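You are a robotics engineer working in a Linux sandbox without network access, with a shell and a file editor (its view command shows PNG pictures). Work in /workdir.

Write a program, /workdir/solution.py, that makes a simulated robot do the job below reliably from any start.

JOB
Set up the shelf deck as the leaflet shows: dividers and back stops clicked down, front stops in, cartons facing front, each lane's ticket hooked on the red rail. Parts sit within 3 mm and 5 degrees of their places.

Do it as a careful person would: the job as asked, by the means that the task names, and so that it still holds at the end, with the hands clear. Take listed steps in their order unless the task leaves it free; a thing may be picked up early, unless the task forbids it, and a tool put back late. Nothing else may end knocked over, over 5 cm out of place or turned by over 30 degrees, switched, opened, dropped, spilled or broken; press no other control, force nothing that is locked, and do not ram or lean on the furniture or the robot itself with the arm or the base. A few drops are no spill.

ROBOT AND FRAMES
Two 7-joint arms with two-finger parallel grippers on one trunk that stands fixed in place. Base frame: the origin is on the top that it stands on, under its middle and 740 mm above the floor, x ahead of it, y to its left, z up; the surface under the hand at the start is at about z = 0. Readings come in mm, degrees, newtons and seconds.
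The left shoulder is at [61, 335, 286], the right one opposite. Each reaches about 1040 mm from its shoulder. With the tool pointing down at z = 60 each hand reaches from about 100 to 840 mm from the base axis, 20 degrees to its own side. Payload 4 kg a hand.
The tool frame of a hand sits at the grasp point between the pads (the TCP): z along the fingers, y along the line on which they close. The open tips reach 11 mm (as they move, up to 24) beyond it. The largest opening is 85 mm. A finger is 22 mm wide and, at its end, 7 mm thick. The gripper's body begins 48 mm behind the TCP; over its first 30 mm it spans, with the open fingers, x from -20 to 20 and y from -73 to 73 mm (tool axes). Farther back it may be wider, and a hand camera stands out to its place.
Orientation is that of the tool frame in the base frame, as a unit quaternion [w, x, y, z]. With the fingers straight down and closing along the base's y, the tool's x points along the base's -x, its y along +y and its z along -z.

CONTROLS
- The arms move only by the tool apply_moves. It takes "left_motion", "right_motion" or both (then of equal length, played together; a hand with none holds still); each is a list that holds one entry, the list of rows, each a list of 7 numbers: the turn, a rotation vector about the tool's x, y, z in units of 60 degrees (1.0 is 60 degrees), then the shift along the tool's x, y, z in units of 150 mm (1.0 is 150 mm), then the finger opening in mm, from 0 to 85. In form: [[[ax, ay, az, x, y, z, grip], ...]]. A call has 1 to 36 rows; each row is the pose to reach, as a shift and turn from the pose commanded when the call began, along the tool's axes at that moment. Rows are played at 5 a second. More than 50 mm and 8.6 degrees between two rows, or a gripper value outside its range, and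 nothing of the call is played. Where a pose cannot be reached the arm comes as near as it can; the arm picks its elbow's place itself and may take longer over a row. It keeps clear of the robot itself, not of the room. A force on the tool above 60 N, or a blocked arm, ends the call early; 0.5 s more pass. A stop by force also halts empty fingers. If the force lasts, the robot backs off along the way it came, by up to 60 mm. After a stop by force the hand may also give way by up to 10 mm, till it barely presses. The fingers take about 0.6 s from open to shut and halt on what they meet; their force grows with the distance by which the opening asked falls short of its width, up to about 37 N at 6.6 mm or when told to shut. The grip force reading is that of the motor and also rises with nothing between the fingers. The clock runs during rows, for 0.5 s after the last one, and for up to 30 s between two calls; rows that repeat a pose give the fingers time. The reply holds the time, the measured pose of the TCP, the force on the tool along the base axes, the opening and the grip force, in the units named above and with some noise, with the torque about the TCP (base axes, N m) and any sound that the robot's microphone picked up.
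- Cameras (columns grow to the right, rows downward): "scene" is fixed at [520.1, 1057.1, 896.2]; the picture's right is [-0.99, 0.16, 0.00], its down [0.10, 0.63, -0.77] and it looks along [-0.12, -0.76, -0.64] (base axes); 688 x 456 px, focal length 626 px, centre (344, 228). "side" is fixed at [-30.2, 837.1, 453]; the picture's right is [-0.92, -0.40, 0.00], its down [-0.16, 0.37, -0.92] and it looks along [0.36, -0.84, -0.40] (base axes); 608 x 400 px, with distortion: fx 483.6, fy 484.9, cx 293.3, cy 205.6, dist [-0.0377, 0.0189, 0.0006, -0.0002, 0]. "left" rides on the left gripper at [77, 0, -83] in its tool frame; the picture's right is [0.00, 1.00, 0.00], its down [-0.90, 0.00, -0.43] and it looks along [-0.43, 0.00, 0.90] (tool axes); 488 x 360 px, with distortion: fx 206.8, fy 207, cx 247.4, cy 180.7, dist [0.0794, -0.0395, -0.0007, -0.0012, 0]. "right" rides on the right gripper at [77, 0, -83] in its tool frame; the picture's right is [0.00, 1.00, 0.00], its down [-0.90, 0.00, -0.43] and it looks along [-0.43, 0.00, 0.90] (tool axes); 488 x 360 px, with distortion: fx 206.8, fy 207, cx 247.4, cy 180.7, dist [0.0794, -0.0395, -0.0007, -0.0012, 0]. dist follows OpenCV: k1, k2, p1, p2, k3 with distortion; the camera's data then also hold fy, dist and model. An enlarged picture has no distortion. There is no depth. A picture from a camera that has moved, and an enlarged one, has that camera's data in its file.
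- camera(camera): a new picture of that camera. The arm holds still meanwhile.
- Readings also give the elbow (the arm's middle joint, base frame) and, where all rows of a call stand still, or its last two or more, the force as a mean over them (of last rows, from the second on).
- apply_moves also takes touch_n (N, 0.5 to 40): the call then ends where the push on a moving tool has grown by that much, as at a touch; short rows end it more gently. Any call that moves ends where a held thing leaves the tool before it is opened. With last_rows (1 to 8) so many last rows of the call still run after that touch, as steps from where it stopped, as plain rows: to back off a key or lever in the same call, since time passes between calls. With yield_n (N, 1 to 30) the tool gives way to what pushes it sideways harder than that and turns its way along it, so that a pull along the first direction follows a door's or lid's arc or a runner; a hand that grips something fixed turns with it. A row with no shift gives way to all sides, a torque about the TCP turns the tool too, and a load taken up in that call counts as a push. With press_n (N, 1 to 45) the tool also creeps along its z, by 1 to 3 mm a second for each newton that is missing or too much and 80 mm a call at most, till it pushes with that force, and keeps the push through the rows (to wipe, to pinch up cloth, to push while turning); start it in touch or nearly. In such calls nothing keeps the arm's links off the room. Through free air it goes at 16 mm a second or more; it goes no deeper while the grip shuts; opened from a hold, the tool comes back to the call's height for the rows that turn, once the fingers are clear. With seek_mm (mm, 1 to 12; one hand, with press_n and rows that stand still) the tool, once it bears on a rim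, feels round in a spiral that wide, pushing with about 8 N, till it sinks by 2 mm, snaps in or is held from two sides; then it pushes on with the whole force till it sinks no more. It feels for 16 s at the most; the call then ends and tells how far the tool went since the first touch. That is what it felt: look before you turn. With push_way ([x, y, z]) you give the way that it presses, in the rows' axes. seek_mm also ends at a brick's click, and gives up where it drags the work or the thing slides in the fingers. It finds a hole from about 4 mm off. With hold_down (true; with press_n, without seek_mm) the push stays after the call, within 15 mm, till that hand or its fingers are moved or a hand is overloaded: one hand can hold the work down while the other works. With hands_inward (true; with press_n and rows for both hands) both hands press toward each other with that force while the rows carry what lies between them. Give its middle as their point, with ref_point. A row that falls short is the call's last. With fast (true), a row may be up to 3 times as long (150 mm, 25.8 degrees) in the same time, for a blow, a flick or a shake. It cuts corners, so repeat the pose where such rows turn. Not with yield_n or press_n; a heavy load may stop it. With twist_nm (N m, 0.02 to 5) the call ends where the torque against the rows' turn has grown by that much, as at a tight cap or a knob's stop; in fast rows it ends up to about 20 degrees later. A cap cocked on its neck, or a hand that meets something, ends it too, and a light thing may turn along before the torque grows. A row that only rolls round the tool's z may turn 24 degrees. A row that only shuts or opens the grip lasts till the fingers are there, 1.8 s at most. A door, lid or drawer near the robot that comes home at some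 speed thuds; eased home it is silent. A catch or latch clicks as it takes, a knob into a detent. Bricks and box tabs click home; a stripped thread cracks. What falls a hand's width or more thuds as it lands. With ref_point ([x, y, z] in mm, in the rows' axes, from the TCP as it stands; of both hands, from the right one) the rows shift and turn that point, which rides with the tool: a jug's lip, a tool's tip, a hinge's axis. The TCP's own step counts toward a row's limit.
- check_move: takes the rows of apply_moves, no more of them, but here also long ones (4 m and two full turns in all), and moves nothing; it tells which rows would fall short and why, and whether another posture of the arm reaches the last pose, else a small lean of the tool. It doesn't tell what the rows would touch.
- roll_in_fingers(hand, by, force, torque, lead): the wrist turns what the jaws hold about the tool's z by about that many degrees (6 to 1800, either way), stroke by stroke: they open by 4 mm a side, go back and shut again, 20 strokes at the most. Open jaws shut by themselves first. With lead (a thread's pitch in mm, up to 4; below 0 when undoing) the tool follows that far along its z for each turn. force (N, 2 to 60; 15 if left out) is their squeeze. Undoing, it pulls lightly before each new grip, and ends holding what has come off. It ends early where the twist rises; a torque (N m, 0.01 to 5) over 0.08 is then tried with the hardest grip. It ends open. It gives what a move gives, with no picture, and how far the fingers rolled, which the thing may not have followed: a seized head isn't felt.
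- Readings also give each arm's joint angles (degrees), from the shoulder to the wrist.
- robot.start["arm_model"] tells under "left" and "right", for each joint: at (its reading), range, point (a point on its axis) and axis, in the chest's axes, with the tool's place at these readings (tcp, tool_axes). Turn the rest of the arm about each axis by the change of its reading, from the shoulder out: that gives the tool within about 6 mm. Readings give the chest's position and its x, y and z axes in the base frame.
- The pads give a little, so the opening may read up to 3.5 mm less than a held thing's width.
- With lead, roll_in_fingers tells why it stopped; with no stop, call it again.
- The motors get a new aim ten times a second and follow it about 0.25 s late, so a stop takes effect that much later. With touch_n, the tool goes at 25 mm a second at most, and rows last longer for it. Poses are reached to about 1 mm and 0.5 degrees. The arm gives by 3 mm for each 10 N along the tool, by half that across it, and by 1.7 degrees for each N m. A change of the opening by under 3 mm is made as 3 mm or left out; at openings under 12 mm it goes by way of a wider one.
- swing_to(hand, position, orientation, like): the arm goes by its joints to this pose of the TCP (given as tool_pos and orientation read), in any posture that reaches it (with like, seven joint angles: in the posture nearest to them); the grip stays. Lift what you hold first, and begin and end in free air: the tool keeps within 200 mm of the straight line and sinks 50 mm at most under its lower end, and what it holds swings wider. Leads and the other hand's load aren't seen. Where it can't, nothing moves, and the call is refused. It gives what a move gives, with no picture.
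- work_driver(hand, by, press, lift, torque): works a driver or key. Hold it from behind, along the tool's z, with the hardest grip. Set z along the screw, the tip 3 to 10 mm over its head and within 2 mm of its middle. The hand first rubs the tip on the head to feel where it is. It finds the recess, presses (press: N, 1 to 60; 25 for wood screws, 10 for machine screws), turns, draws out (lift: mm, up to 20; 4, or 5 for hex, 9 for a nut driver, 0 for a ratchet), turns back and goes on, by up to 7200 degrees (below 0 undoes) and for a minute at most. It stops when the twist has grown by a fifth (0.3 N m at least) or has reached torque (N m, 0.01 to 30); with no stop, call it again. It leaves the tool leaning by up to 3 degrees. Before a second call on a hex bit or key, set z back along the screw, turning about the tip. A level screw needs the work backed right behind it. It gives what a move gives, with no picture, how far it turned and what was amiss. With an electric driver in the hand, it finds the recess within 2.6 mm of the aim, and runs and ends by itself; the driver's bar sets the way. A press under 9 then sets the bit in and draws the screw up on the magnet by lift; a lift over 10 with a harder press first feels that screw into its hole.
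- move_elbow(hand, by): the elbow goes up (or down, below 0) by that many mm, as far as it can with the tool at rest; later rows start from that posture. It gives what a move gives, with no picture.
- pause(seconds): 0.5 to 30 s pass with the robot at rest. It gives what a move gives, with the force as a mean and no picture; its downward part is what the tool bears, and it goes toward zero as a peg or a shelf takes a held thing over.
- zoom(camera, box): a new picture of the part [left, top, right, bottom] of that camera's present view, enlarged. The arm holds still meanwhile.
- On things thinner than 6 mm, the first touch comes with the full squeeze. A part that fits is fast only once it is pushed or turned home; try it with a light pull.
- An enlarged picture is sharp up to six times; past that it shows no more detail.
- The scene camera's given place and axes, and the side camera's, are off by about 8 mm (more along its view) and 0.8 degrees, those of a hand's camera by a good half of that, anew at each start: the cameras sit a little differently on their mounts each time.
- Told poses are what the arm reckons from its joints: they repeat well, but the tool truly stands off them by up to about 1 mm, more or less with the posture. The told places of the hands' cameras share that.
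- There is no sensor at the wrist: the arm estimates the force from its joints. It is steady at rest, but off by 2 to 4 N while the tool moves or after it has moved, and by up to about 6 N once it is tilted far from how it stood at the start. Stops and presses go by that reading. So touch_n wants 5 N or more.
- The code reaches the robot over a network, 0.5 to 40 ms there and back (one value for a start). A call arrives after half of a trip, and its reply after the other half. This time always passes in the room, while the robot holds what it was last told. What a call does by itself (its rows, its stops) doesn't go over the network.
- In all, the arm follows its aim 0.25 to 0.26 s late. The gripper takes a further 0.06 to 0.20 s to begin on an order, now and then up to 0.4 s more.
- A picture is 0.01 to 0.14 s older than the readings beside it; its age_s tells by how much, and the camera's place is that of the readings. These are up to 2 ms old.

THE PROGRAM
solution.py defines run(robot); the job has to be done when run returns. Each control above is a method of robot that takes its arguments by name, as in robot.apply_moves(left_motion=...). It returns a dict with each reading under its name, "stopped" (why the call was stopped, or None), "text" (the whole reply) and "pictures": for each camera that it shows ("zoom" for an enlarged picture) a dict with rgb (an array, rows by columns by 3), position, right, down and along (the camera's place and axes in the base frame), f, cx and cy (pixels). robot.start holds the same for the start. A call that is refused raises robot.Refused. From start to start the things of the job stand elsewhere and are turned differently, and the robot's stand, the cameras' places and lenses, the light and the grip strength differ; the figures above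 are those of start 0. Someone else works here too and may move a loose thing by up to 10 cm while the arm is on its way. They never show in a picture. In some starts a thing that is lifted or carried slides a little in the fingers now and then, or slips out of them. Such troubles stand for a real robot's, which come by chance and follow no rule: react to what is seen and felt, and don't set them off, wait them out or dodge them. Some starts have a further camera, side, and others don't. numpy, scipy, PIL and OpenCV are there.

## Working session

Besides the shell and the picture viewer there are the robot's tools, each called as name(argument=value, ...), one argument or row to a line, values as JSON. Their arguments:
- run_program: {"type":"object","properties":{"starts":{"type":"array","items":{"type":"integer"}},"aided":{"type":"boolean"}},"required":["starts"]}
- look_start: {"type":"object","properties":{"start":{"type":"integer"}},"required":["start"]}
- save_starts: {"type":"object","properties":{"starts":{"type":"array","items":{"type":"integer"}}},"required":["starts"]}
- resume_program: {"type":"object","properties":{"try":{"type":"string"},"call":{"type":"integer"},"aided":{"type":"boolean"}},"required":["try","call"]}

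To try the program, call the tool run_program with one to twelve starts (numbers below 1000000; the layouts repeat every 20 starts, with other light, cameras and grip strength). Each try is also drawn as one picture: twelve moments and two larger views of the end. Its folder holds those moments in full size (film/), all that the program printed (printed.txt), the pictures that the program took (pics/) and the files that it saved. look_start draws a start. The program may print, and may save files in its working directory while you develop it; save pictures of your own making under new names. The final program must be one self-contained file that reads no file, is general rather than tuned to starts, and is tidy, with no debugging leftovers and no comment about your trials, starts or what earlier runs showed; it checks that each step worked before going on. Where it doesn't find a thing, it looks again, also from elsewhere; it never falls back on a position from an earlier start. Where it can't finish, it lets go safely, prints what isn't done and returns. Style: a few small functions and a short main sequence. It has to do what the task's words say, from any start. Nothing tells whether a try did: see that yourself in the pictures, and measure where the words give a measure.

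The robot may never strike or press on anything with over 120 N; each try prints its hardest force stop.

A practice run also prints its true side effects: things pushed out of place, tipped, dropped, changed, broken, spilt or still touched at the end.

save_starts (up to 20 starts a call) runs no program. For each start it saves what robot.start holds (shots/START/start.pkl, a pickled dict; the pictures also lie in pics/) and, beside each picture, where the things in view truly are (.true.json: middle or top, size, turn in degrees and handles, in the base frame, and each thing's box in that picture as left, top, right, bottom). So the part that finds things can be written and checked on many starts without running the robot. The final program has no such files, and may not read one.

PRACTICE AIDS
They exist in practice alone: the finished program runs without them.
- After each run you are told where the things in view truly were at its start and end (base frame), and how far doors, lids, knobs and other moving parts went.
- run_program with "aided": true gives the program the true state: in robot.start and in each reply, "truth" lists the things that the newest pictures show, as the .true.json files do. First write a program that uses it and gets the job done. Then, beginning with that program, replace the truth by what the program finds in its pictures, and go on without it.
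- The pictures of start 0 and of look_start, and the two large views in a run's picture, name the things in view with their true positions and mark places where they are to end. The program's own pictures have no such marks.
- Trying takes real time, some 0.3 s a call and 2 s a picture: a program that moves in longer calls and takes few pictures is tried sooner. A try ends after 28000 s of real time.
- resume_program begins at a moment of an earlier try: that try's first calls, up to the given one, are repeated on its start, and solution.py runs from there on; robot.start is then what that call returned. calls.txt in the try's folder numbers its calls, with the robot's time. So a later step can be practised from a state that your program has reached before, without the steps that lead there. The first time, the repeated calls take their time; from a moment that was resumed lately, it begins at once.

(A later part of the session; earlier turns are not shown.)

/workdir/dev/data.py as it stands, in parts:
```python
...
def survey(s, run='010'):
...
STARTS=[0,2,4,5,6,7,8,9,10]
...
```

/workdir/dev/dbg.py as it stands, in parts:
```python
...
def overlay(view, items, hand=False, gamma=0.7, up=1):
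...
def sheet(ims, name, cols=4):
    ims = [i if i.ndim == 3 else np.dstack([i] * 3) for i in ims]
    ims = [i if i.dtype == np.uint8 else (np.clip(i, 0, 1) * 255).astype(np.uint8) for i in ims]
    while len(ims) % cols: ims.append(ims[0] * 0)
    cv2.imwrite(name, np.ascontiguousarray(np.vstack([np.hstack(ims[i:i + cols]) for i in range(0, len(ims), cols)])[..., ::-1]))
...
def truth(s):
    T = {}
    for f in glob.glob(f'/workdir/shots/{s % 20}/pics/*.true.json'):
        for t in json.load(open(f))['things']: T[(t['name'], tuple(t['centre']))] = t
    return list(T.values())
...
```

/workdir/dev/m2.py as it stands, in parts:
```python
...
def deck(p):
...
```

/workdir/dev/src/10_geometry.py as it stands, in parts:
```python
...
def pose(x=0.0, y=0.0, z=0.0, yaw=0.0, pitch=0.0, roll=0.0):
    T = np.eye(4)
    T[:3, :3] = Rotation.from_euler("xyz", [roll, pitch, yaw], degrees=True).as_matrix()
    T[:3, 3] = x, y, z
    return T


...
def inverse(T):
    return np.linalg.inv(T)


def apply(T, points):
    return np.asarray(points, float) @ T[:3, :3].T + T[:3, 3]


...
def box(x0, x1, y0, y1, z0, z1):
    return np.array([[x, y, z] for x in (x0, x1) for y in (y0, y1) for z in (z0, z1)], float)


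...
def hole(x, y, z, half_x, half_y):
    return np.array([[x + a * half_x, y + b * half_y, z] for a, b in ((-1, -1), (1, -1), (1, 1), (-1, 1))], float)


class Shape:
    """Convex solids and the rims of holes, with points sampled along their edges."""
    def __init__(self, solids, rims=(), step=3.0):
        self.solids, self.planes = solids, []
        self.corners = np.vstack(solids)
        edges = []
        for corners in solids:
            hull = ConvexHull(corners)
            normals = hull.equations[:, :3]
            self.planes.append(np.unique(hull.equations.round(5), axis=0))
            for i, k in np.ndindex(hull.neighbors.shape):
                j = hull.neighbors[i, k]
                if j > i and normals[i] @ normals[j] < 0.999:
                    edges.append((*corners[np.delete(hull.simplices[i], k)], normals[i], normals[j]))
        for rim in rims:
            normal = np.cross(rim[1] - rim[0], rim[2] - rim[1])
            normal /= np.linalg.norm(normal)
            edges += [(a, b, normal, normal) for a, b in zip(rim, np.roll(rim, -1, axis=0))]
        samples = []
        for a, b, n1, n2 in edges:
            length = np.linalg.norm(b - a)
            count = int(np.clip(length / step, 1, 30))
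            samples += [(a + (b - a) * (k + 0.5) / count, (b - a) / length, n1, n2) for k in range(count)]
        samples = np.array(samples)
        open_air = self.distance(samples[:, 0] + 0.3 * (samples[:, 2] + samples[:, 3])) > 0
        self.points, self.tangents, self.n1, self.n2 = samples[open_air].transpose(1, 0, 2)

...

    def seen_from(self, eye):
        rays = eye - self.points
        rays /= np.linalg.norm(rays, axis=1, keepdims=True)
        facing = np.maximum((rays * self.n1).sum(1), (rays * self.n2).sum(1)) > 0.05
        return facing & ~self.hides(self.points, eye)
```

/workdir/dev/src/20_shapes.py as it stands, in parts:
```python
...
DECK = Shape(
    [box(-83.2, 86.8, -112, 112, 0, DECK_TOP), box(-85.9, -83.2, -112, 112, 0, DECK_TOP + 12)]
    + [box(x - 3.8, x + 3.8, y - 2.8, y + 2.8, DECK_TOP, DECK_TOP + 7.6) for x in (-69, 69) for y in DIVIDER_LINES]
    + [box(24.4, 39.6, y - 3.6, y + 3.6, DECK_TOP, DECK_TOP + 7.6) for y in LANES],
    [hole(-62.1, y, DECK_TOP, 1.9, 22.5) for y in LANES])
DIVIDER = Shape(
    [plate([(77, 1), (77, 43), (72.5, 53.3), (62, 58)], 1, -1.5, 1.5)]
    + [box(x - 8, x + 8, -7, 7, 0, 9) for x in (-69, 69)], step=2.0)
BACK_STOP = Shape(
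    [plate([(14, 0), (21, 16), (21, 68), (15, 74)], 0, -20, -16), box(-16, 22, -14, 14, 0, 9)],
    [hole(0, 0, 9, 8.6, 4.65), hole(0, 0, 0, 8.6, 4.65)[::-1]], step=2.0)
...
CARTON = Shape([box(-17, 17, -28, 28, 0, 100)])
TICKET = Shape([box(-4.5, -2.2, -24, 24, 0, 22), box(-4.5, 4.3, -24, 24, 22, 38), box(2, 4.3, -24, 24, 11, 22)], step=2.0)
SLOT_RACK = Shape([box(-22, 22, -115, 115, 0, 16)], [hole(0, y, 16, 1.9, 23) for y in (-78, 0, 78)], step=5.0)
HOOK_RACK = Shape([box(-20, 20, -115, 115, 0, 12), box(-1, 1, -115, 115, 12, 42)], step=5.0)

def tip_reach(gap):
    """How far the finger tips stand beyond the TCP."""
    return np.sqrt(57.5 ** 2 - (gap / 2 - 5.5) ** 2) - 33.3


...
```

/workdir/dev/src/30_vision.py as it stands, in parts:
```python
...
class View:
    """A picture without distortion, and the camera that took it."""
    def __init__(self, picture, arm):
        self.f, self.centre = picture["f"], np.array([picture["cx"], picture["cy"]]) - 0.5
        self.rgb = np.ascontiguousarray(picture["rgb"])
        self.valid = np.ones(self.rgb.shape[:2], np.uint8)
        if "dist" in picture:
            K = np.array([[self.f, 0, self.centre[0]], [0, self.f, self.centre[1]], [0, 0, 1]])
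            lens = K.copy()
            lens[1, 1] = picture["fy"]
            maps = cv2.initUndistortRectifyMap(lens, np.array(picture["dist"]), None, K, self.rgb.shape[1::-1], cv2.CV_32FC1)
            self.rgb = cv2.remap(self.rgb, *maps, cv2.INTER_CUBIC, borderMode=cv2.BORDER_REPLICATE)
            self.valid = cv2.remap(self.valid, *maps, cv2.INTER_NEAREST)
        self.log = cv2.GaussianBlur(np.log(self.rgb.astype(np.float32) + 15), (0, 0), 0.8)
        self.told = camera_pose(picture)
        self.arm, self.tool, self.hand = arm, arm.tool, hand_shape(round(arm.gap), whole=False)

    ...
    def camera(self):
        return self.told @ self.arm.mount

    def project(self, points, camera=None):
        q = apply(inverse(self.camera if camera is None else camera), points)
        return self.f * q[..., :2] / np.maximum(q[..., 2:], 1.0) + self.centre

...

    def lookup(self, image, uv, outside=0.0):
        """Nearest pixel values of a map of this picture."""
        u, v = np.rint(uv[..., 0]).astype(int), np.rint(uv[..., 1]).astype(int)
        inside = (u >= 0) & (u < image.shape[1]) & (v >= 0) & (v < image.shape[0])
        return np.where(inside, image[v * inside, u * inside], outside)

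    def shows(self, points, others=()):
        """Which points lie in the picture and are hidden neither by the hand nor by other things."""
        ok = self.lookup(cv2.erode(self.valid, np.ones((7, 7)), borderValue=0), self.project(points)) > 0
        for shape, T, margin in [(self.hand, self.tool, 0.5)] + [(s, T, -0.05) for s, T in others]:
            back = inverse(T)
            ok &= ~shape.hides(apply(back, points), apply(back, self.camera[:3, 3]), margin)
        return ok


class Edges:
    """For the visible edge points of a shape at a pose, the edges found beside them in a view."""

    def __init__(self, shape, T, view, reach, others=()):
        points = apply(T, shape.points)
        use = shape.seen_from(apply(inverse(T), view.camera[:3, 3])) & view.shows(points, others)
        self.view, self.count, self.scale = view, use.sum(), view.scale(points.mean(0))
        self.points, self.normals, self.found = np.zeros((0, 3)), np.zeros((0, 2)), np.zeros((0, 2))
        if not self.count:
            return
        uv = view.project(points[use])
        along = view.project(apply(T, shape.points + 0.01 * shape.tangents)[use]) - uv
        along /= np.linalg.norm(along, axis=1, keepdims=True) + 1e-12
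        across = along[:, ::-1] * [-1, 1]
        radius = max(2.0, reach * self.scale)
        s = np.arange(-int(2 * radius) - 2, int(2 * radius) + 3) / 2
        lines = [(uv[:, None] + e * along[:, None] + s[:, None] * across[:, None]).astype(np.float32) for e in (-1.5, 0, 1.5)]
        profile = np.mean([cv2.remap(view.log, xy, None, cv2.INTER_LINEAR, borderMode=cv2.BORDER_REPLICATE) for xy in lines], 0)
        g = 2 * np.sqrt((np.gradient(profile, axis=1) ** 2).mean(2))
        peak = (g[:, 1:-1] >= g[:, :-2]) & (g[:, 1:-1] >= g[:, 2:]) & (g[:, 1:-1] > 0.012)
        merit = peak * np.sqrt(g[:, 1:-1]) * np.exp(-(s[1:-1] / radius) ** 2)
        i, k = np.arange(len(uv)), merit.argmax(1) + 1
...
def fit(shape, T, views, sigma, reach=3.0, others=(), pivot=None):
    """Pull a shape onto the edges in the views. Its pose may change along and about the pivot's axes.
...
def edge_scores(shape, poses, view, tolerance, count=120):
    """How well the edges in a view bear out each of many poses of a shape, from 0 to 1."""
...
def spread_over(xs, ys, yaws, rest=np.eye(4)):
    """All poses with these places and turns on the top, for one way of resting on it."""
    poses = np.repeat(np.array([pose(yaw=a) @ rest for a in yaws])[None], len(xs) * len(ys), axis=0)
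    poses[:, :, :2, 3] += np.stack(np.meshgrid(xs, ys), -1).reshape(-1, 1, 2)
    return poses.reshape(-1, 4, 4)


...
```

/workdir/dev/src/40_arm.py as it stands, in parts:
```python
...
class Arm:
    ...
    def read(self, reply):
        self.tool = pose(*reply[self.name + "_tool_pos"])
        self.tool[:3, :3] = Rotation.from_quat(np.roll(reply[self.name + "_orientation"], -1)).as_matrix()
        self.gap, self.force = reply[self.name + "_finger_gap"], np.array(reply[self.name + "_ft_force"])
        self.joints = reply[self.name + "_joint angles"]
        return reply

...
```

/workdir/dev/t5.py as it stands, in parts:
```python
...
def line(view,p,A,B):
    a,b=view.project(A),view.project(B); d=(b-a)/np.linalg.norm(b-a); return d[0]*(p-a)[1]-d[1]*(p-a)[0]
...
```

View /workdir/view/a.png

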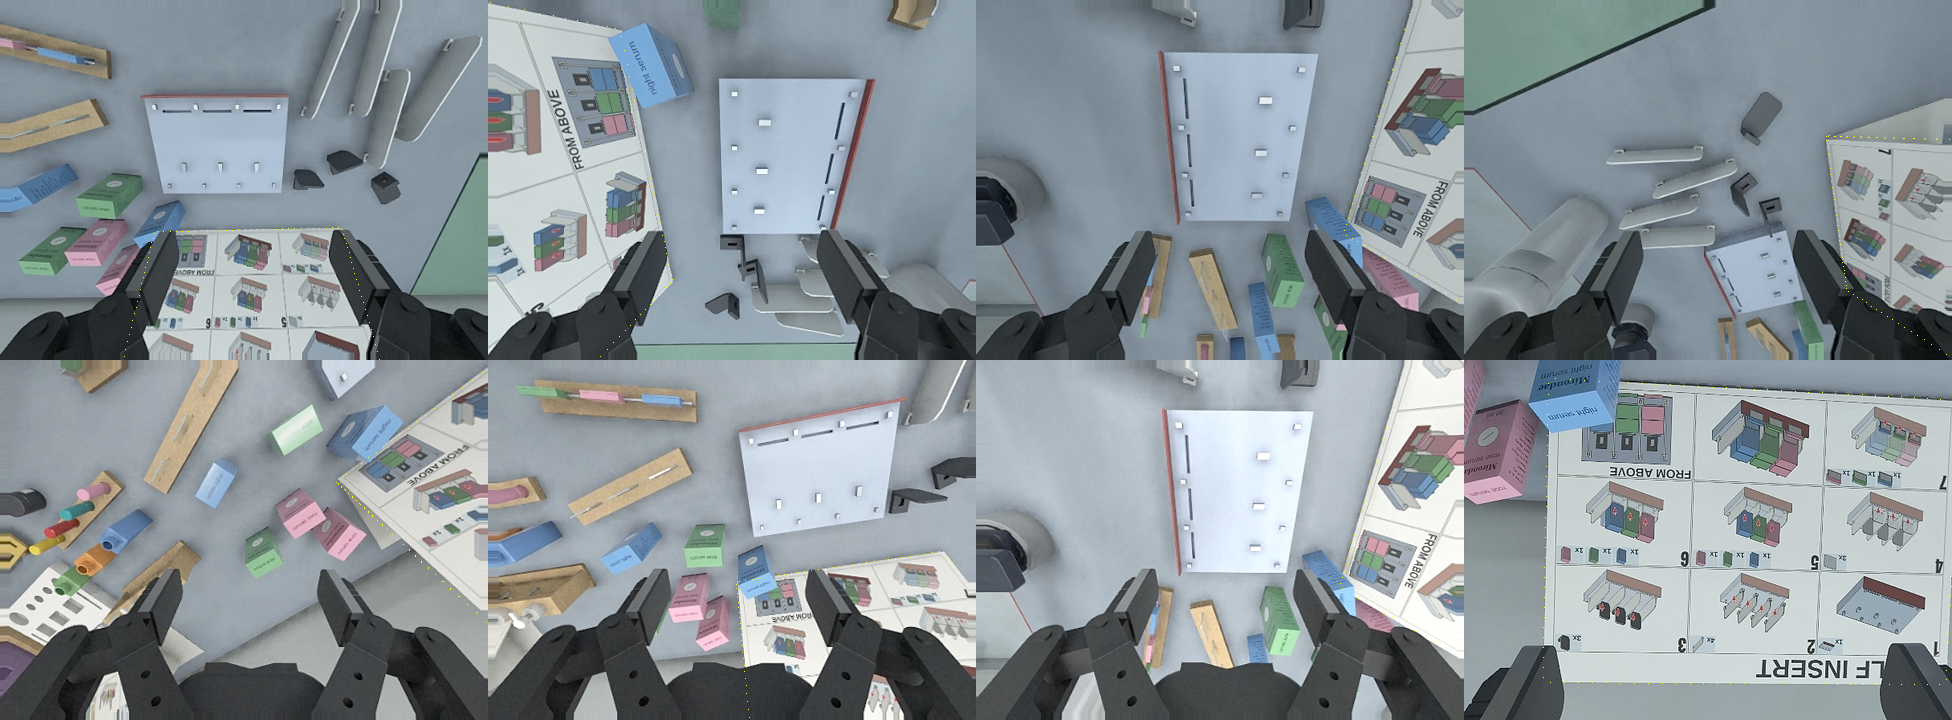

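```bash
cd /workdir; cat > dev/t6.py <<'EOF'
import sys; sys.path.insert(0,'dev')
from data import *
D,w,z=survey(0); vz=z['left'][-1]
T=pose(553.2,118.7,1,1)@pose(pitch=30.26)
ys,zs=np.meshgrid(np.arange(213.5,-213.5,-.5),np.arange(305,0,-.5))
im=cv2.remap(vz.rgb,vz.project(apply(T,np.dstack([0*ys,ys,zs]))).astype(np.float32),None,cv2.INTER_CUBIC)
def rel(v):
    g=np.stack(np.meshgrid(np.arange(120,650,15.),np.arange(-400,520,15.),[0.]),-1).reshape(-1,3)
    g=g[v.shows(g)]; uv=np.rint(v.project(g)).astype(int); c=v.log[uv[:,1],uv[:,0]]
    f=lambda c: np.stack([c.mean(-1),c[...,0]-c[...,2],c[...,1]-(c[...,0]+c[...,2])/2],-1)
    c=f(c); ref=np.r_[np.percentile(c[:,0],35),np.median(c[:,1:],0)]
    return f(v.log)-ref,ref
import collections
stats=collections.defaultdict(list)
for s in STARTS:
    D,w,z=survey(s); V=w['left'][:6]+w['right']
    R=[rel(v) for v in V]
    print(s,R[0][1],R[3][1],R[7][1],R[9][1])
    for t in truth(s):
        sh={'lane divider':DIVIDER,'serum carton':CARTON,'price ticket':TICKET}.get(t['name'])
        if sh is None: continue
        P=pose(*t['centre'][:2],t['foot_top_z'][0],t['yaw']+90)
        pts={'lane divider':[[x,0,h] for x in(-40,0,40) for h in (20,35,50)],'serum carton':[[x,y,h] for x in (-8,8) for y in (-15,15) for h in (30,60,90)],'price ticket':[[0,y,32] for y in (-15,0,15)]}[t['name']]
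        pts=apply(P,pts); c=[]
        for v,(r,_) in zip(V,R):
            ok=v.shows(pts); uv=np.rint(v.project(pts[ok])).astype(int); c+=list(r[uv[:,1],uv[:,0]])
        c=np.array(c); m=np.median(c,0); ang=np.degrees(np.arctan2(m[2],m[1]))
        name=t['name']+('' if sh is DIVIDER else ' pink' if -70<ang<20 else ' green' if 20<ang<130 else ' blue')
        stats[name].append(c)
plot=np.full((610,1100,3),255,np.uint8)
for k,cs in stats.items():
    c=np.vstack(cs); print(k,len(cs),np.percentile(c,[10,50,90],axis=0).T.round(2).tolist())
    col=(220,60,140) if 'pink' in k else (0,160,0) if 'green' in k else (0,0,255) if 'blue' in k else (90,90,90)
    for p in c:
        cv2.circle(plot,(int(550+p[1]*400),int(305-p[2]*400)),2 if 'ticket' in k else 0,col,1)
cv2.line(plot,(550,0),(550,610),(0,0,0)); cv2.line(plot,(0,305),(1100,305),(0,0,0))
sheet([np.hstack([im,plot])],'view/a.png',1)
EOF
python3 dev/t6.py
```

```text
0 [ 4.77 -0.22  0.02] [ 4.77 -0.23  0.02] [ 5.01 -0.13  0.01] [ 5.01 -0.13  0.01]
2 [ 4.75 -0.12  0.02] [ 4.71 -0.13  0.02] [ 4.8  -0.14  0.01] [ 4.82 -0.14  0.01]
4 [ 4.94 -0.18  0.  ] [ 4.93 -0.2   0.  ] [ 4.86 -0.21 -0.  ] [ 4.84 -0.21 -0.  ]
5 [ 4.85 -0.08  0.02] [ 4.9  -0.09  0.02] [ 4.9  -0.13  0.03] [ 4.9  -0.12  0.03]
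6 [ 4.86 -0.16 -0.  ] [ 4.89 -0.17 -0.  ] [ 4.87 -0.2   0.  ] [ 4.86 -0.2   0.  ]
7 [ 4.72 -0.16  0.02] [ 4.76 -0.17  0.02] [ 4.69 -0.06  0.01] [ 4.68 -0.06  0.02]
8 [ 4.89 -0.21  0.  ] [ 4.97 -0.21  0.  ] [ 5.05 -0.2  -0.01] [ 4.9  -0.2  -0.01]
9 [ 4.82 -0.22  0.03] [ 4.79 -0.23  0.03] [ 4.8  -0.16  0.01] [ 4.84 -0.16  0.02]
10 [ 5.19 -0.13  0.02] [ 5.18 -0.13  0.03] [ 4.99 -0.12  0.02] [ 4.93 -0.12  0.02]
serum carton pink 18 [[-0.25, 0.14, 0.42], [0.22, 0.3, 0.34], [-0.26, -0.22, -0.15]]
price ticket pink 9 [[-0.06, 0.16, 0.31], [0.33, 0.36, 0.4], [-0.25, -0.23, -0.21]]
serum carton green 18 [[-0.47, -0.0, 0.43], [0.01, 0.08, 0.11], [0.1, 0.28, 0.34]]
price ticket green 9 [[-0.37, -0.12, 0.02], [0.09, 0.11, 0.14], [0.29, 0.31, 0.34]]
serum carton blue 18 [[-0.43, 0.09, 0.38], [-0.55, -0.45, -0.16], [-0.01, 0.01, 0.04]]
price ticket blue 9 [[-0.29, -0.03, 0.12], [-0.52, -0.47, -0.43], [0.01, 0.02, 0.03]]
lane divider 36 [[-0.16, 0.01, 0.29], [0.07, 0.1, 0.12], [0.0, 0.01, 0.02]]
```

View /workdir/view/a.png

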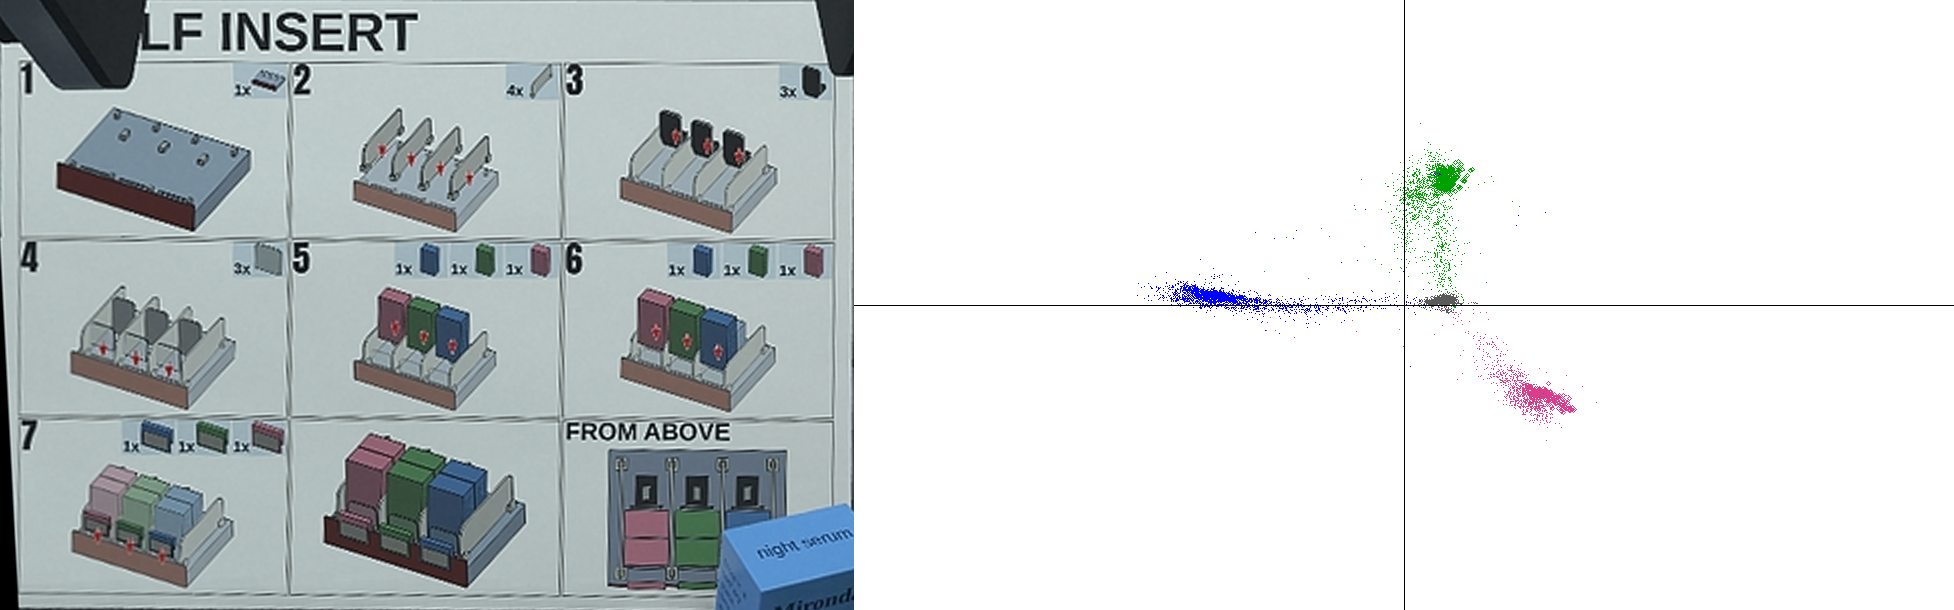

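```bash
cd /workdir; python3 - <<'EOF'
p='/workdir/dev/src/30_vision.py'
s=open(p).read()
s=s.replace('''        self.log = cv2.GaussianBlur(''','''        self.valid = cv2.erode(self.valid, np.ones((7, 7)), borderValue=0)
        self.log = cv2.GaussianBlur(''')
s=s.replace('''self.lookup(cv2.erode(self.valid, np.ones((7, 7)), borderValue=0), self.project(points)) > 0''','''self.lookup(self.valid, self.project(points)) > 0''')
s=s.replace('''    def lookup(self, image, uv, outside=0.0):
        """Nearest pixel values of a map of this picture."""
        u, v = np.rint(uv[..., 0]).astype(int), np.rint(uv[..., 1]).astype(int)
        inside = (u >= 0) & (u < image.shape[1]) & (v >= 0) & (v < image.shape[0])
        return np.where(inside, image[v * inside, u * inside], outside)
''','''    def lookup(self, image, points):
        """The values of a map of this picture at some points; the border's for those beyond it."""
        u, v = np.rint(self.project(points)).astype(int).T
        return image[v.clip(0, image.shape[0] - 1), u.clip(0, image.shape[1] - 1)]
''')
s=s.replace("self.lookup(self.valid, self.project(points)) > 0","self.lookup(self.valid, points) > 0")
s=s.replace('''        return ok


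class Edges''','''        return ok

    @functools.cached_property
    def free(self):
        """The pixels that the hand leaves free."""
        u, v = np.meshgrid(*(np.arange(2, n, 4) for n in self.valid.shape[::-1]))
        rays = np.c_[(np.c_[u.ravel(), v.ravel()] - self.centre) / self.f, np.ones(u.size)]
        free = self.shows(apply(self.camera, 500 * rays)).reshape(u.shape).astype(np.float32)
        return cv2.resize(cv2.erode(free, np.ones((3, 3))), self.valid.shape[::-1])

    @functools.cached_property
    def tints(self):
        """Brightness, red against blue and green against both, each measured from the table's."""
        tints = self.log @ np.float32([[1 / 3, 1, -0.5], [1 / 3, 0, 1], [1 / 3, -1, -0.5]])
        spots = spread_over(np.arange(100, 650, 15), np.arange(-500, 560, 15), [0])[:, :3, 3]
        table = self.lookup(tints, spots[self.shows(spots)])
        return tints - np.float32([np.percentile(table[:, 0], 35), *np.median(table[:, 1:], axis=0)])

    def likeness(self, colour):
        mean, spread = np.float32(COLOURS[colour])
        return np.exp(-0.125 * (((self.tints - mean) / spread) ** 2).sum(2) ** 2)


class Edges''')
open(p,'w').write(s)
p='/workdir/dev/src/20_shapes.py'
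s=open(p).read()
s=s.replace('''

def tip_reach''','''LEAFLET_FACE = pose(pitch=30.2)
LEAFLET = Shape([apply(LEAFLET_FACE, box(0, 2, -213, 213, 0, 305))], step=10.0)

# Mean and spread of each colour, as View.tints gives it.
COLOURS = {"pink": [(0.1, 0.3, -0.22), (0.5, 0.13, 0.08)], "green": [(0.0, 0.08, 0.29), (0.5, 0.11, 0.1)],
           "blue": [(0.0, -0.45, 0.01), (0.5, 0.16, 0.07)], "grey": [(0.05, 0.1, 0.01), (0.4, 0.032, 0.035)],
           "black": [(-0.75, 0.05, 0.0), (0.3, 0.12, 0.06)], "wood": [(0.0, 0.68, 0.06), (0.5, 0.17, 0.08)],
           "paper": [(0.4, 0.14, 0.02), (0.2, 0.06, 0.05)]}


def tip_reach''')
open(p,'w').write(s)
EOF
cat > dev/t7.py <<'EOF'
import sys; sys.path.insert(0,'dev')
from data import *
ims=[]
for s,k,i in ((0,'left',4),(8,'left',0),(10,'right',4),(4,'right',0)):
    D,w,z=survey(s); v=w[k][i]
    ims+= [v.rgb, np.dstack([v.likeness(c)*v.free for c in ('pink','green','blue')]), np.dstack([v.likeness(c)*v.free for c in ('wood','grey','black')]), np.dstack([v.likeness('paper'),v.likeness('paper'),v.free*.5])]
sheet(ims,'view/a.png')
EOF
python3 dev/t7.py
```

```text
(no output)
```

View /workdir/view/a.png

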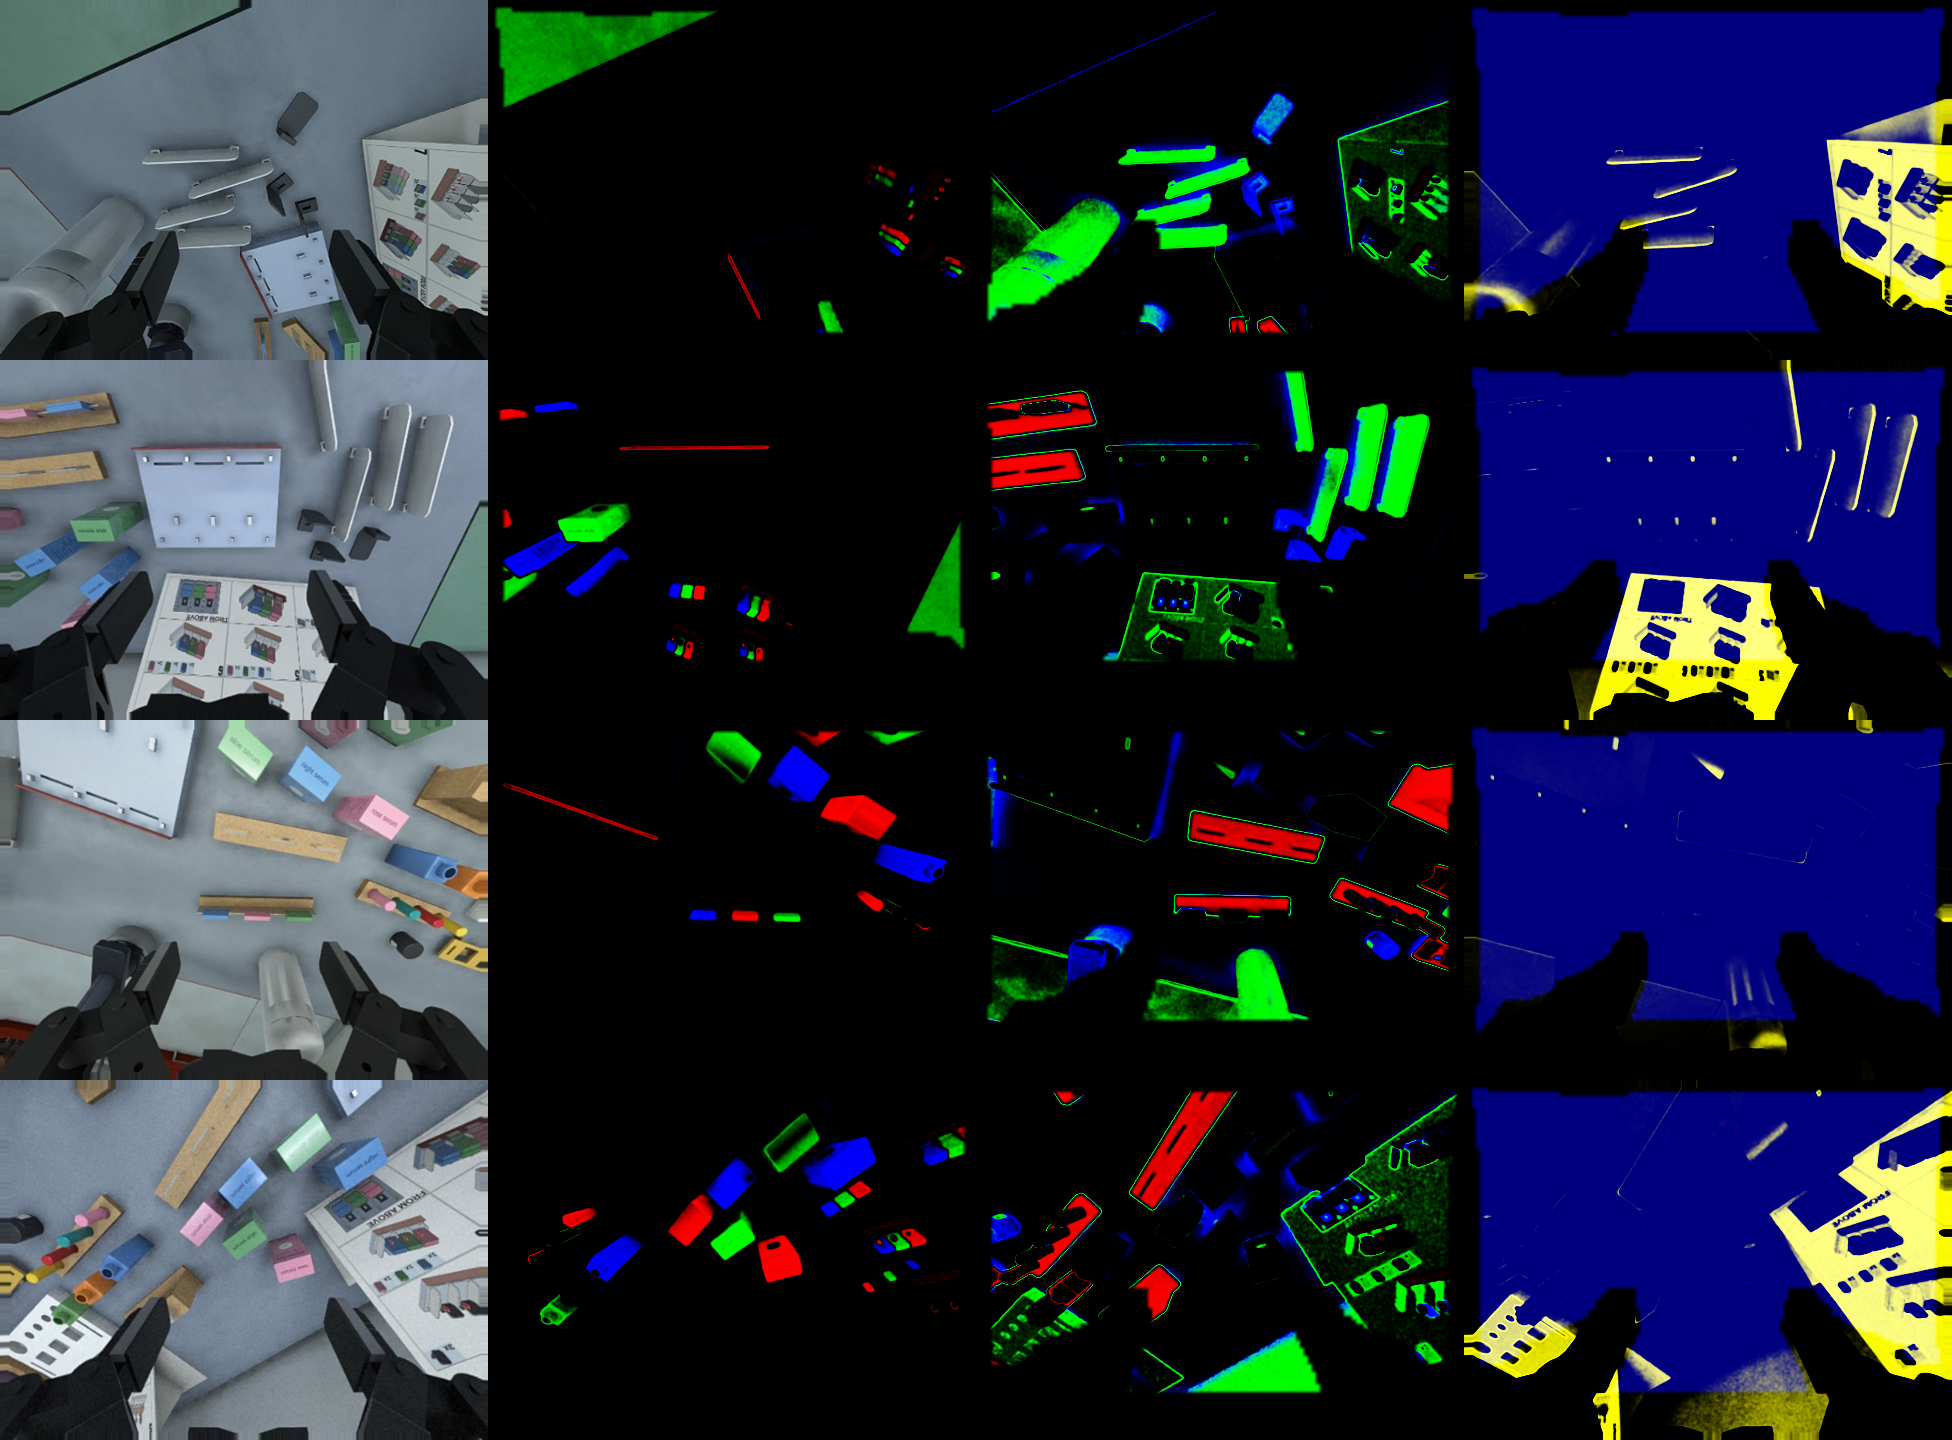

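```bash
cd /workdir; python3 - <<'EOF'
p='/workdir/dev/src/20_shapes.py'
s=open(p).read()
s=s.replace('"black": [(-0.75, 0.05, 0.0), (0.3, 0.12, 0.06)]','"black": [(-0.85, 0.09, 0.0), (0.38, 0.09, 0.06)]')
open(p,'w').write(s)
p='/workdir/dev/src/10_geometry.py'
s=open(p).read()
s=s.replace('''    def seen_from(self, eye):''','''    @functools.cached_property
    def probes(self):
        """Points inside the shape, beginning near its middle, and points a little way outside it."""
        random = np.random.default_rng(0)
        points = random.uniform(self.corners.min(0) - 14, self.corners.max(0) + 14, (60000, 3))
        distance = self.distance(points)
        inside, outside = points[distance < -0.5][:60], points[(distance > 7) & (distance < 14)][:60]
        return inside[np.linalg.norm(inside - inside.mean(0), axis=1).argsort()], outside

    def seen_from(self, eye):''')
open(p,'w').write(s)
EOF
cat > dev/src/35_search.py <<'EOF'
def colour_volume(views, colour, low, size, step):
    """For a grid of points, the share of the views that show a colour there."""
    volume = np.zeros((size[2], size[1], size[0], 2), np.float32)
    for view in views:
        image = np.dstack([view.likeness(colour) * view.free, view.free])
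        K = np.array([[view.f, 0, view.centre[0]], [0, view.f, view.centre[1]], [0, 0, 1]])
        P = K @ (inverse(view.camera) @ pose(*low))[:3] * [step, step, step, 1]
        for k, layer in enumerate(volume):
            layer += cv2.warpPerspective(image, np.c_[P[:, :2], P[:, 3] + k * P[:, 2]], tuple(size[:2]), flags=cv2.WARP_INVERSE_MAP | 1)
    return (volume[..., 0] / np.maximum(volume[..., 1], 2.5)).T


def colour_guesses(shape, colour, views, area, rests, known, count, step=4.0):
    """The poses at which a shape fills a patch of a colour best. Rests are its ways of lying on the top."""
    inside, outside = shape.probes
    rim = np.ceil(np.linalg.norm(outside - inside[0], axis=1).max() / step).astype(int) + 1
    low = np.array([area[0], area[2], 0]) - step * np.array([rim, rim, 0])
    top = max(apply(rest, outside)[:, 2].max() for rest in rests)
    size = np.array([area[1] - area[0] + 2 * rim * step, area[3] - area[2] + 2 * rim * step, top + 2 * step]) / step
    volume = colour_volume(views, colour, low, size.astype(int), step)
    poses, scores = [], []
    for rest in rests:
        layer = round(apply(rest, inside[0])[2] / step)
        cells = np.argwhere(volume[rim:-rim, rim:-rim, layer] > 0.4) + rim
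        cells = np.c_[cells, np.full(len(cells), layer)]
        for thing in known:
            cells = cells[thing.shape.distance(apply(inverse(thing.pose), low + step * cells)) > 0]
        for yaw in range(0, 360, 4) if len(cells) else ():
            T = pose(yaw=yaw) @ rest
            T[:2, 3] -= apply(T, inside[0])[:2]
            shares = []
            for probes in (inside, outside):
                x, y, z = np.rint(apply(T, probes) / step).astype(int).T
                shares.append(volume[cells[:, :1] + x[z >= 0], cells[:, 1:2] + y[z >= 0], z[z >= 0]].mean(1))
            score = shares[0] - 0.7 * shares[1]
            for k in score.argsort()[-150:]:
                poses.append(T + np.outer([*(low + step * cells[k])[:2], 0, 0], [0, 0, 0, 1]))
                scores.append(score[k])
    return best_apart(shape, np.array(poses), np.array(scores), count) if poses else []


def best_apart(shape, poses, scores, count):
    """The best poses, with their scores, that put a shape in different places."""
    points = shape.probes[0] @ poses[:, :3, :3].transpose(0, 2, 1) + poses[:, None, :3, 3]
    outline = np.c_[points.mean(1), points.std(1), (points[..., 0] + points[..., 1]).std(1)]
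    scores, best = scores.copy(), []
    while len(best) < count and scores.max() > 0.15:
        k = scores.argmax()
        best.append((poses[k], scores[k]))
        scores[(np.abs(outline - outline[k]) < [14, 14, 14, 5, 5, 5, 7]).all(1)] = 0
    return best


def best_views(shape, T, views, count):
    points = apply(T, shape.probes[0])
    return sorted(views, key=lambda view: -view.lookup(view.free, points).mean() ** 2 / np.linalg.norm(view.camera[:3, 3] - points[0]))[:count]
EOF
cat > dev/t8.py <<'EOF'
import sys; sys.path.insert(0,'dev')
from data import *
from types import SimpleNamespace as NS
def rest(shape,**k):
    T=pose(**k); T[2,3]-=apply(T,shape.corners)[:,2].min(); return T
ims=[]
for s in map(int,sys.argv[1:]):
    D,w,z=survey(s); V=w['left'][:6]+w['right']; deck=D[0]
    known=[NS(shape=DECK,pose=deck)]
    x,y=deck[:2,3]; area=(x-300,x+340,y-480,y+480)
    tr=truth(s); items=[]
    for name,shape,colour,rests,n in [('leaf',LEAFLET,'paper',[np.eye(4)],1),('hook',HOOK_RACK,'wood',[np.eye(4)],1),('slot',SLOT_RACK,'wood',[np.eye(4)],1),('pink',CARTON,'pink',[np.eye(4)],2),('green',CARTON,'green',[np.eye(4)],2),('blue',CARTON,'blue',[np.eye(4)],2),
        ('div',DIVIDER,'grey',[np.eye(4)],4),('back',BACK_STOP,'black',[np.eye(4),rest(BACK_STOP,pitch=-90)],3)]:
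        t=time.time(); G=colour_guesses(shape,colour,V,area,rests,known,2*n+3,step=8 if name=='leaf' else 4); t1=time.time()-t
        out=[]
        for T,sc in G:
            T2,q=fit(shape,T,best_views(shape,T,V,5),[5,5,0,0,0,5],8 if name=='leaf' else 5,pivot=pose(*apply(T,shape.probes[0].mean(0))))
            out.append((q*sc,q,sc,T2))
        out.sort(key=lambda r:-r[0]); keep=[]
        for r in out:
            c=apply(r[3],shape.probes[0].mean(0))
            if all(np.linalg.norm(c-apply(k[3],shape.probes[0].mean(0)))>25 for k in keep): keep.append(r)
        txt=''
        for i,r in enumerate(keep[:n+1]):
            e=min(np.linalg.norm(r[3][:2,3]-t['centre'][:2]) for t in tr)
            txt+=(' ||' if i==n else '')+' q%.2f c%.2f e%.1f;'%(r[1],r[2],e if e<9 else 9)
            if i<n: items.append((shape,r[3],(255,255,0))); known.append(NS(shape=shape,pose=r[3]))
        print(s,name,'%.1f %.1f'%(t1,time.time()-t),txt)
    ims+=[overlay(v,items) for v in (w['left'][2],w['left'][4],w['right'][1],w['right'][3])]
sheet(ims,'view/a.png')
EOF
python3 dev/t8.py 0 4 8
```

```text
0 leaf 0.8 1.0  q0.30 c0.32 e9.0; || q0.20 c0.30 e9.0;
0 hook 0.4 0.7  q0.57 c0.58 e1.4; || q0.48 c0.55 e9.0;
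0 slot 0.3 0.6  q0.91 c0.68 e0.9; || q0.63 c0.57 e9.0;
0 pink 0.5 0.9  q0.48 c0.63 e4.8; q0.47 c0.60 e9.0;
0 green 0.5 0.9  q0.93 c0.50 e0.5; q0.90 c0.50 e0.7;
0 blue 0.5 0.9  q0.97 c0.68 e0.4; q0.47 c0.54 e5.3; || q0.41 c0.56 e9.0;
0 div 0.5 1.6  q0.75 c0.66 e1.5; q0.77 c0.64 e0.6; q0.73 c0.67 e0.3; q0.74 c0.62 e0.3; || q0.49 c0.57 e9.0;
0 back 0.6 1.3  q0.87 c0.62 e9.0; q0.87 c0.60 e9.0; q0.85 c0.58 e9.0; || q0.47 c0.47 e9.0;
4 leaf 0.7 1.0  q0.26 c0.32 e9.0; || q0.23 c0.34 e9.0;
4 hook 0.4 0.7  q0.54 c0.55 e0.8; || q0.45 c0.51 e9.0;
4 slot 0.3 0.6  q0.85 c0.68 e1.0; || q0.62 c0.56 e9.0;
4 pink 0.5 1.0  q0.86 c0.66 e0.7; q0.39 c0.56 e8.7;
4 green 0.5 1.0  q0.43 c0.56 e5.1; q0.42 c0.49 e9.0; || q0.38 c0.45 e9.0;
4 blue 0.5 0.9  q0.87 c0.52 e0.5; q0.52 c0.64 e4.4; || q0.41 c0.52 e9.0;
4 div 0.6 1.7  q0.67 c0.68 e1.0; q0.56 c0.73 e1.9; q0.58 c0.65 e1.3; q0.61 c0.61 e1.2;
4 back 0.6 1.3  q0.74 c0.66 e9.0; q0.71 c0.59 e9.0; q0.76 c0.53 e9.0; || q0.47 c0.45 e9.0;
8 leaf 0.8 1.1  q0.20 c0.30 e9.0; || q0.20 c0.28 e9.0;
8 hook 0.4 0.8  q0.66 c0.53 e6.2; || q0.56 c0.57 e2.7;
8 slot 0.3 0.6  q0.93 c0.67 e2.3; || q0.62 c0.56 e9.0;
8 pink 0.5 1.0  q0.93 c0.67 e1.4; q0.88 c0.65 e1.4;
8 green 0.5 0.9  q0.87 c0.52 e1.9; q0.52 c0.53 e3.7;
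8 blue 0.5 1.0  q0.92 c0.66 e1.9; q0.94 c0.57 e2.0;
8 div 0.6 1.6  q0.80 c0.65 e1.1; q0.74 c0.70 e0.5; q0.79 c0.65 e1.6; q0.71 c0.72 e1.0;
8 back 0.7 1.4  q0.87 c0.58 e9.0; q0.81 c0.59 e9.0; q0.84 c0.56 e9.0; || q0.38 c0.48 e9.0;
```

```bash
cd /workdir; python3 - <<'EOF'
p='/workdir/dev/src/35_search.py'
s=open(p).read()
s=s.replace('def colour_guesses(shape, colour, views, area, rests, known, count, step=4.0):','def colour_guesses(shape, colour, views, area, rests, known, step=4.0):')
a=s.index('    return best_apart(shape, np.array(poses)')
s=s[:a]+'''    return np.reshape(poses, (-1, 4, 4)), np.array(scores)


def best_views(shape, T, views, count):
    points = apply(T, shape.probes[0])
    return sorted(views, key=lambda view: -view.lookup(view.free, points).mean() ** 2 / np.linalg.norm(view.camera[:3, 3] - points[0]))[:count]


def candidates(shape, poses, scores, views, count):
    """Of many guesses, those that the edges bear out best at each of the likeliest places, with their scores."""
    middles, scores, found = poses[:, :3] @ [*shape.middle, 1], scores.copy(), []
    while len(found) < count and len(scores) and scores.max() > 0.15:
        best = scores.argmax()
        near = np.flatnonzero(np.linalg.norm(middles - middles[best], axis=1) < 22)
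        near = near[scores[near].argsort()[-2500:]]
        close = best_views(shape, poses[best], views, 5)
        edges = np.mean([edge_scores(shape, poses[near], view, 4) for view in close], axis=0)
        k = near[(scores[near] * edges ** 2).argmax()]
        T, quality = fit(shape, poses[k], close, [5, 5, 0, 0, 0, 5], 4, pivot=pose(*middles[k]))
        found.append((quality * np.sqrt(max(scores[k], 0)), T))
        scores[np.linalg.norm(middles - middles[best], axis=1) < 16] = 0
    return sorted(found, key=lambda f: -f[0])
'''
open(p,'w').write(s)
p='/workdir/dev/src/10_geometry.py'
s=open(p).read()
s=s.replace('''        self.corners = np.vstack(solids)
''','''        self.corners = np.vstack(solids)
        self.middle = (self.corners.min(0) + self.corners.max(0)) / 2
''')
open(p,'w').write(s)
p='/workdir/dev/src/20_shapes.py'
s=open(p).read()
s=s.replace('''LEAFLET = Shape([apply(LEAFLET_FACE, box(0, 2, -213, 213, 0, 305))], step=10.0)''','''LEAFLET = Shape([apply(LEAFLET_FACE, box(0, 2, -213, 213, 0, 305))],
                [apply(LEAFLET_FACE @ pose(pitch=-90), hole(141, 0, 0, *half)) for half in ((133, 68), (44.3, 203))], step=10.0)''')
open(p,'w').write(s)
s=open('/workdir/dev/t8.py').read()
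a=s.index('        t=time.time(); G='); b=s.index('        for r in out:')
s=s[:a]+'''        t=time.time(); G=colour_guesses(shape,colour,V,area,rests,known); t1=time.time()-t
        out=[(q,q,0,T) for q,T in candidates(shape,*G,V,2*n+3)]; keep=[]
'''+s[b:]
s=s.replace("' q%.2f c%.2f e%.1f;'%(r[1],r[2],e if e<9 else 9)","' %.2f'%r[1]+('(%.1f)'%e if e<9 else '')")
s=s.replace("print(s,name,'%.1f %.1f'%(t1,time.time()-t),txt)","print(name,'[%.0fs]'%(time.time()-t),txt,end='  ')").replace("    ims+=","    print(); ims+=")
open('/workdir/dev/t8.py','w').write(s)
EOF
python3 dev/t8.py 0 4 8 6
```

```text
leaf [6s]  0.21 || 0.17  hook [4s]  0.43(1.4) || 0.40(4.5)  slot [4s]  0.40(0.5) || 0.28  pink [7s]  0.72(0.1) 0.68(0.4)  green [7s]  0.65(0.5) 0.64(0.7) || 0.27  blue [6s]  0.79(0.4) 0.63(0.9) || 0.35  div [9s]  0.62(0.6) 0.61(1.5) 0.60(0.4) 0.59(0.3) || 0.39  back [9s]  0.68 0.65 0.64 || 0.28  
leaf [6s]  0.17 || 0.17  hook [4s]  0.48(0.7) || 0.40(0.8)  slot [4s]  0.68(1.1) || 0.47  pink [6s]  0.68(0.6) 0.61(0.9) || 0.31  green [6s]  0.62(0.4) 0.58(0.6) || 0.24  blue [6s]  0.69(0.5) 0.62(0.5) || 0.29  div [9s]  0.52(1.1) 0.50(0.7) 0.49(2.9) 0.47(1.3) || 0.18  back [8s]  0.60 0.56 0.54  
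leaf [5s]  0.17 || 0.16  hook [4s]  0.54(1.5) || 0.41(3.6)  slot [4s]  0.76(2.3) || 0.48  pink [6s]  0.74(1.4) 0.69(1.4) || 0.33  green [6s]  0.68(1.0) 0.64(1.9) || 0.34  blue [6s]  0.73(1.9) 0.69(2.0)  div [10s]  0.64(1.6) 0.64(1.1) 0.61(0.8) 0.60(1.0) || 0.27  back [9s]  0.64 0.62 0.60 || 0.29  
leaf [6s]  0.22 || 0.18  hook [5s]  0.37(8.9) || 0.28  slot [5s]  0.66(1.8) || 0.37  pink [7s]  0.67(1.6) 0.65(1.4)  green [7s]  0.64(1.5) 0.55(1.3) || 0.22  blue [6s]  0.67(1.2) 0.62(1.4) || 0.29  div [9s]  0.60(0.4) 0.59(0.8) 0.58(0.9) 0.53(0.3) || 0.34  back [8s]  0.69 0.67 0.65  
```

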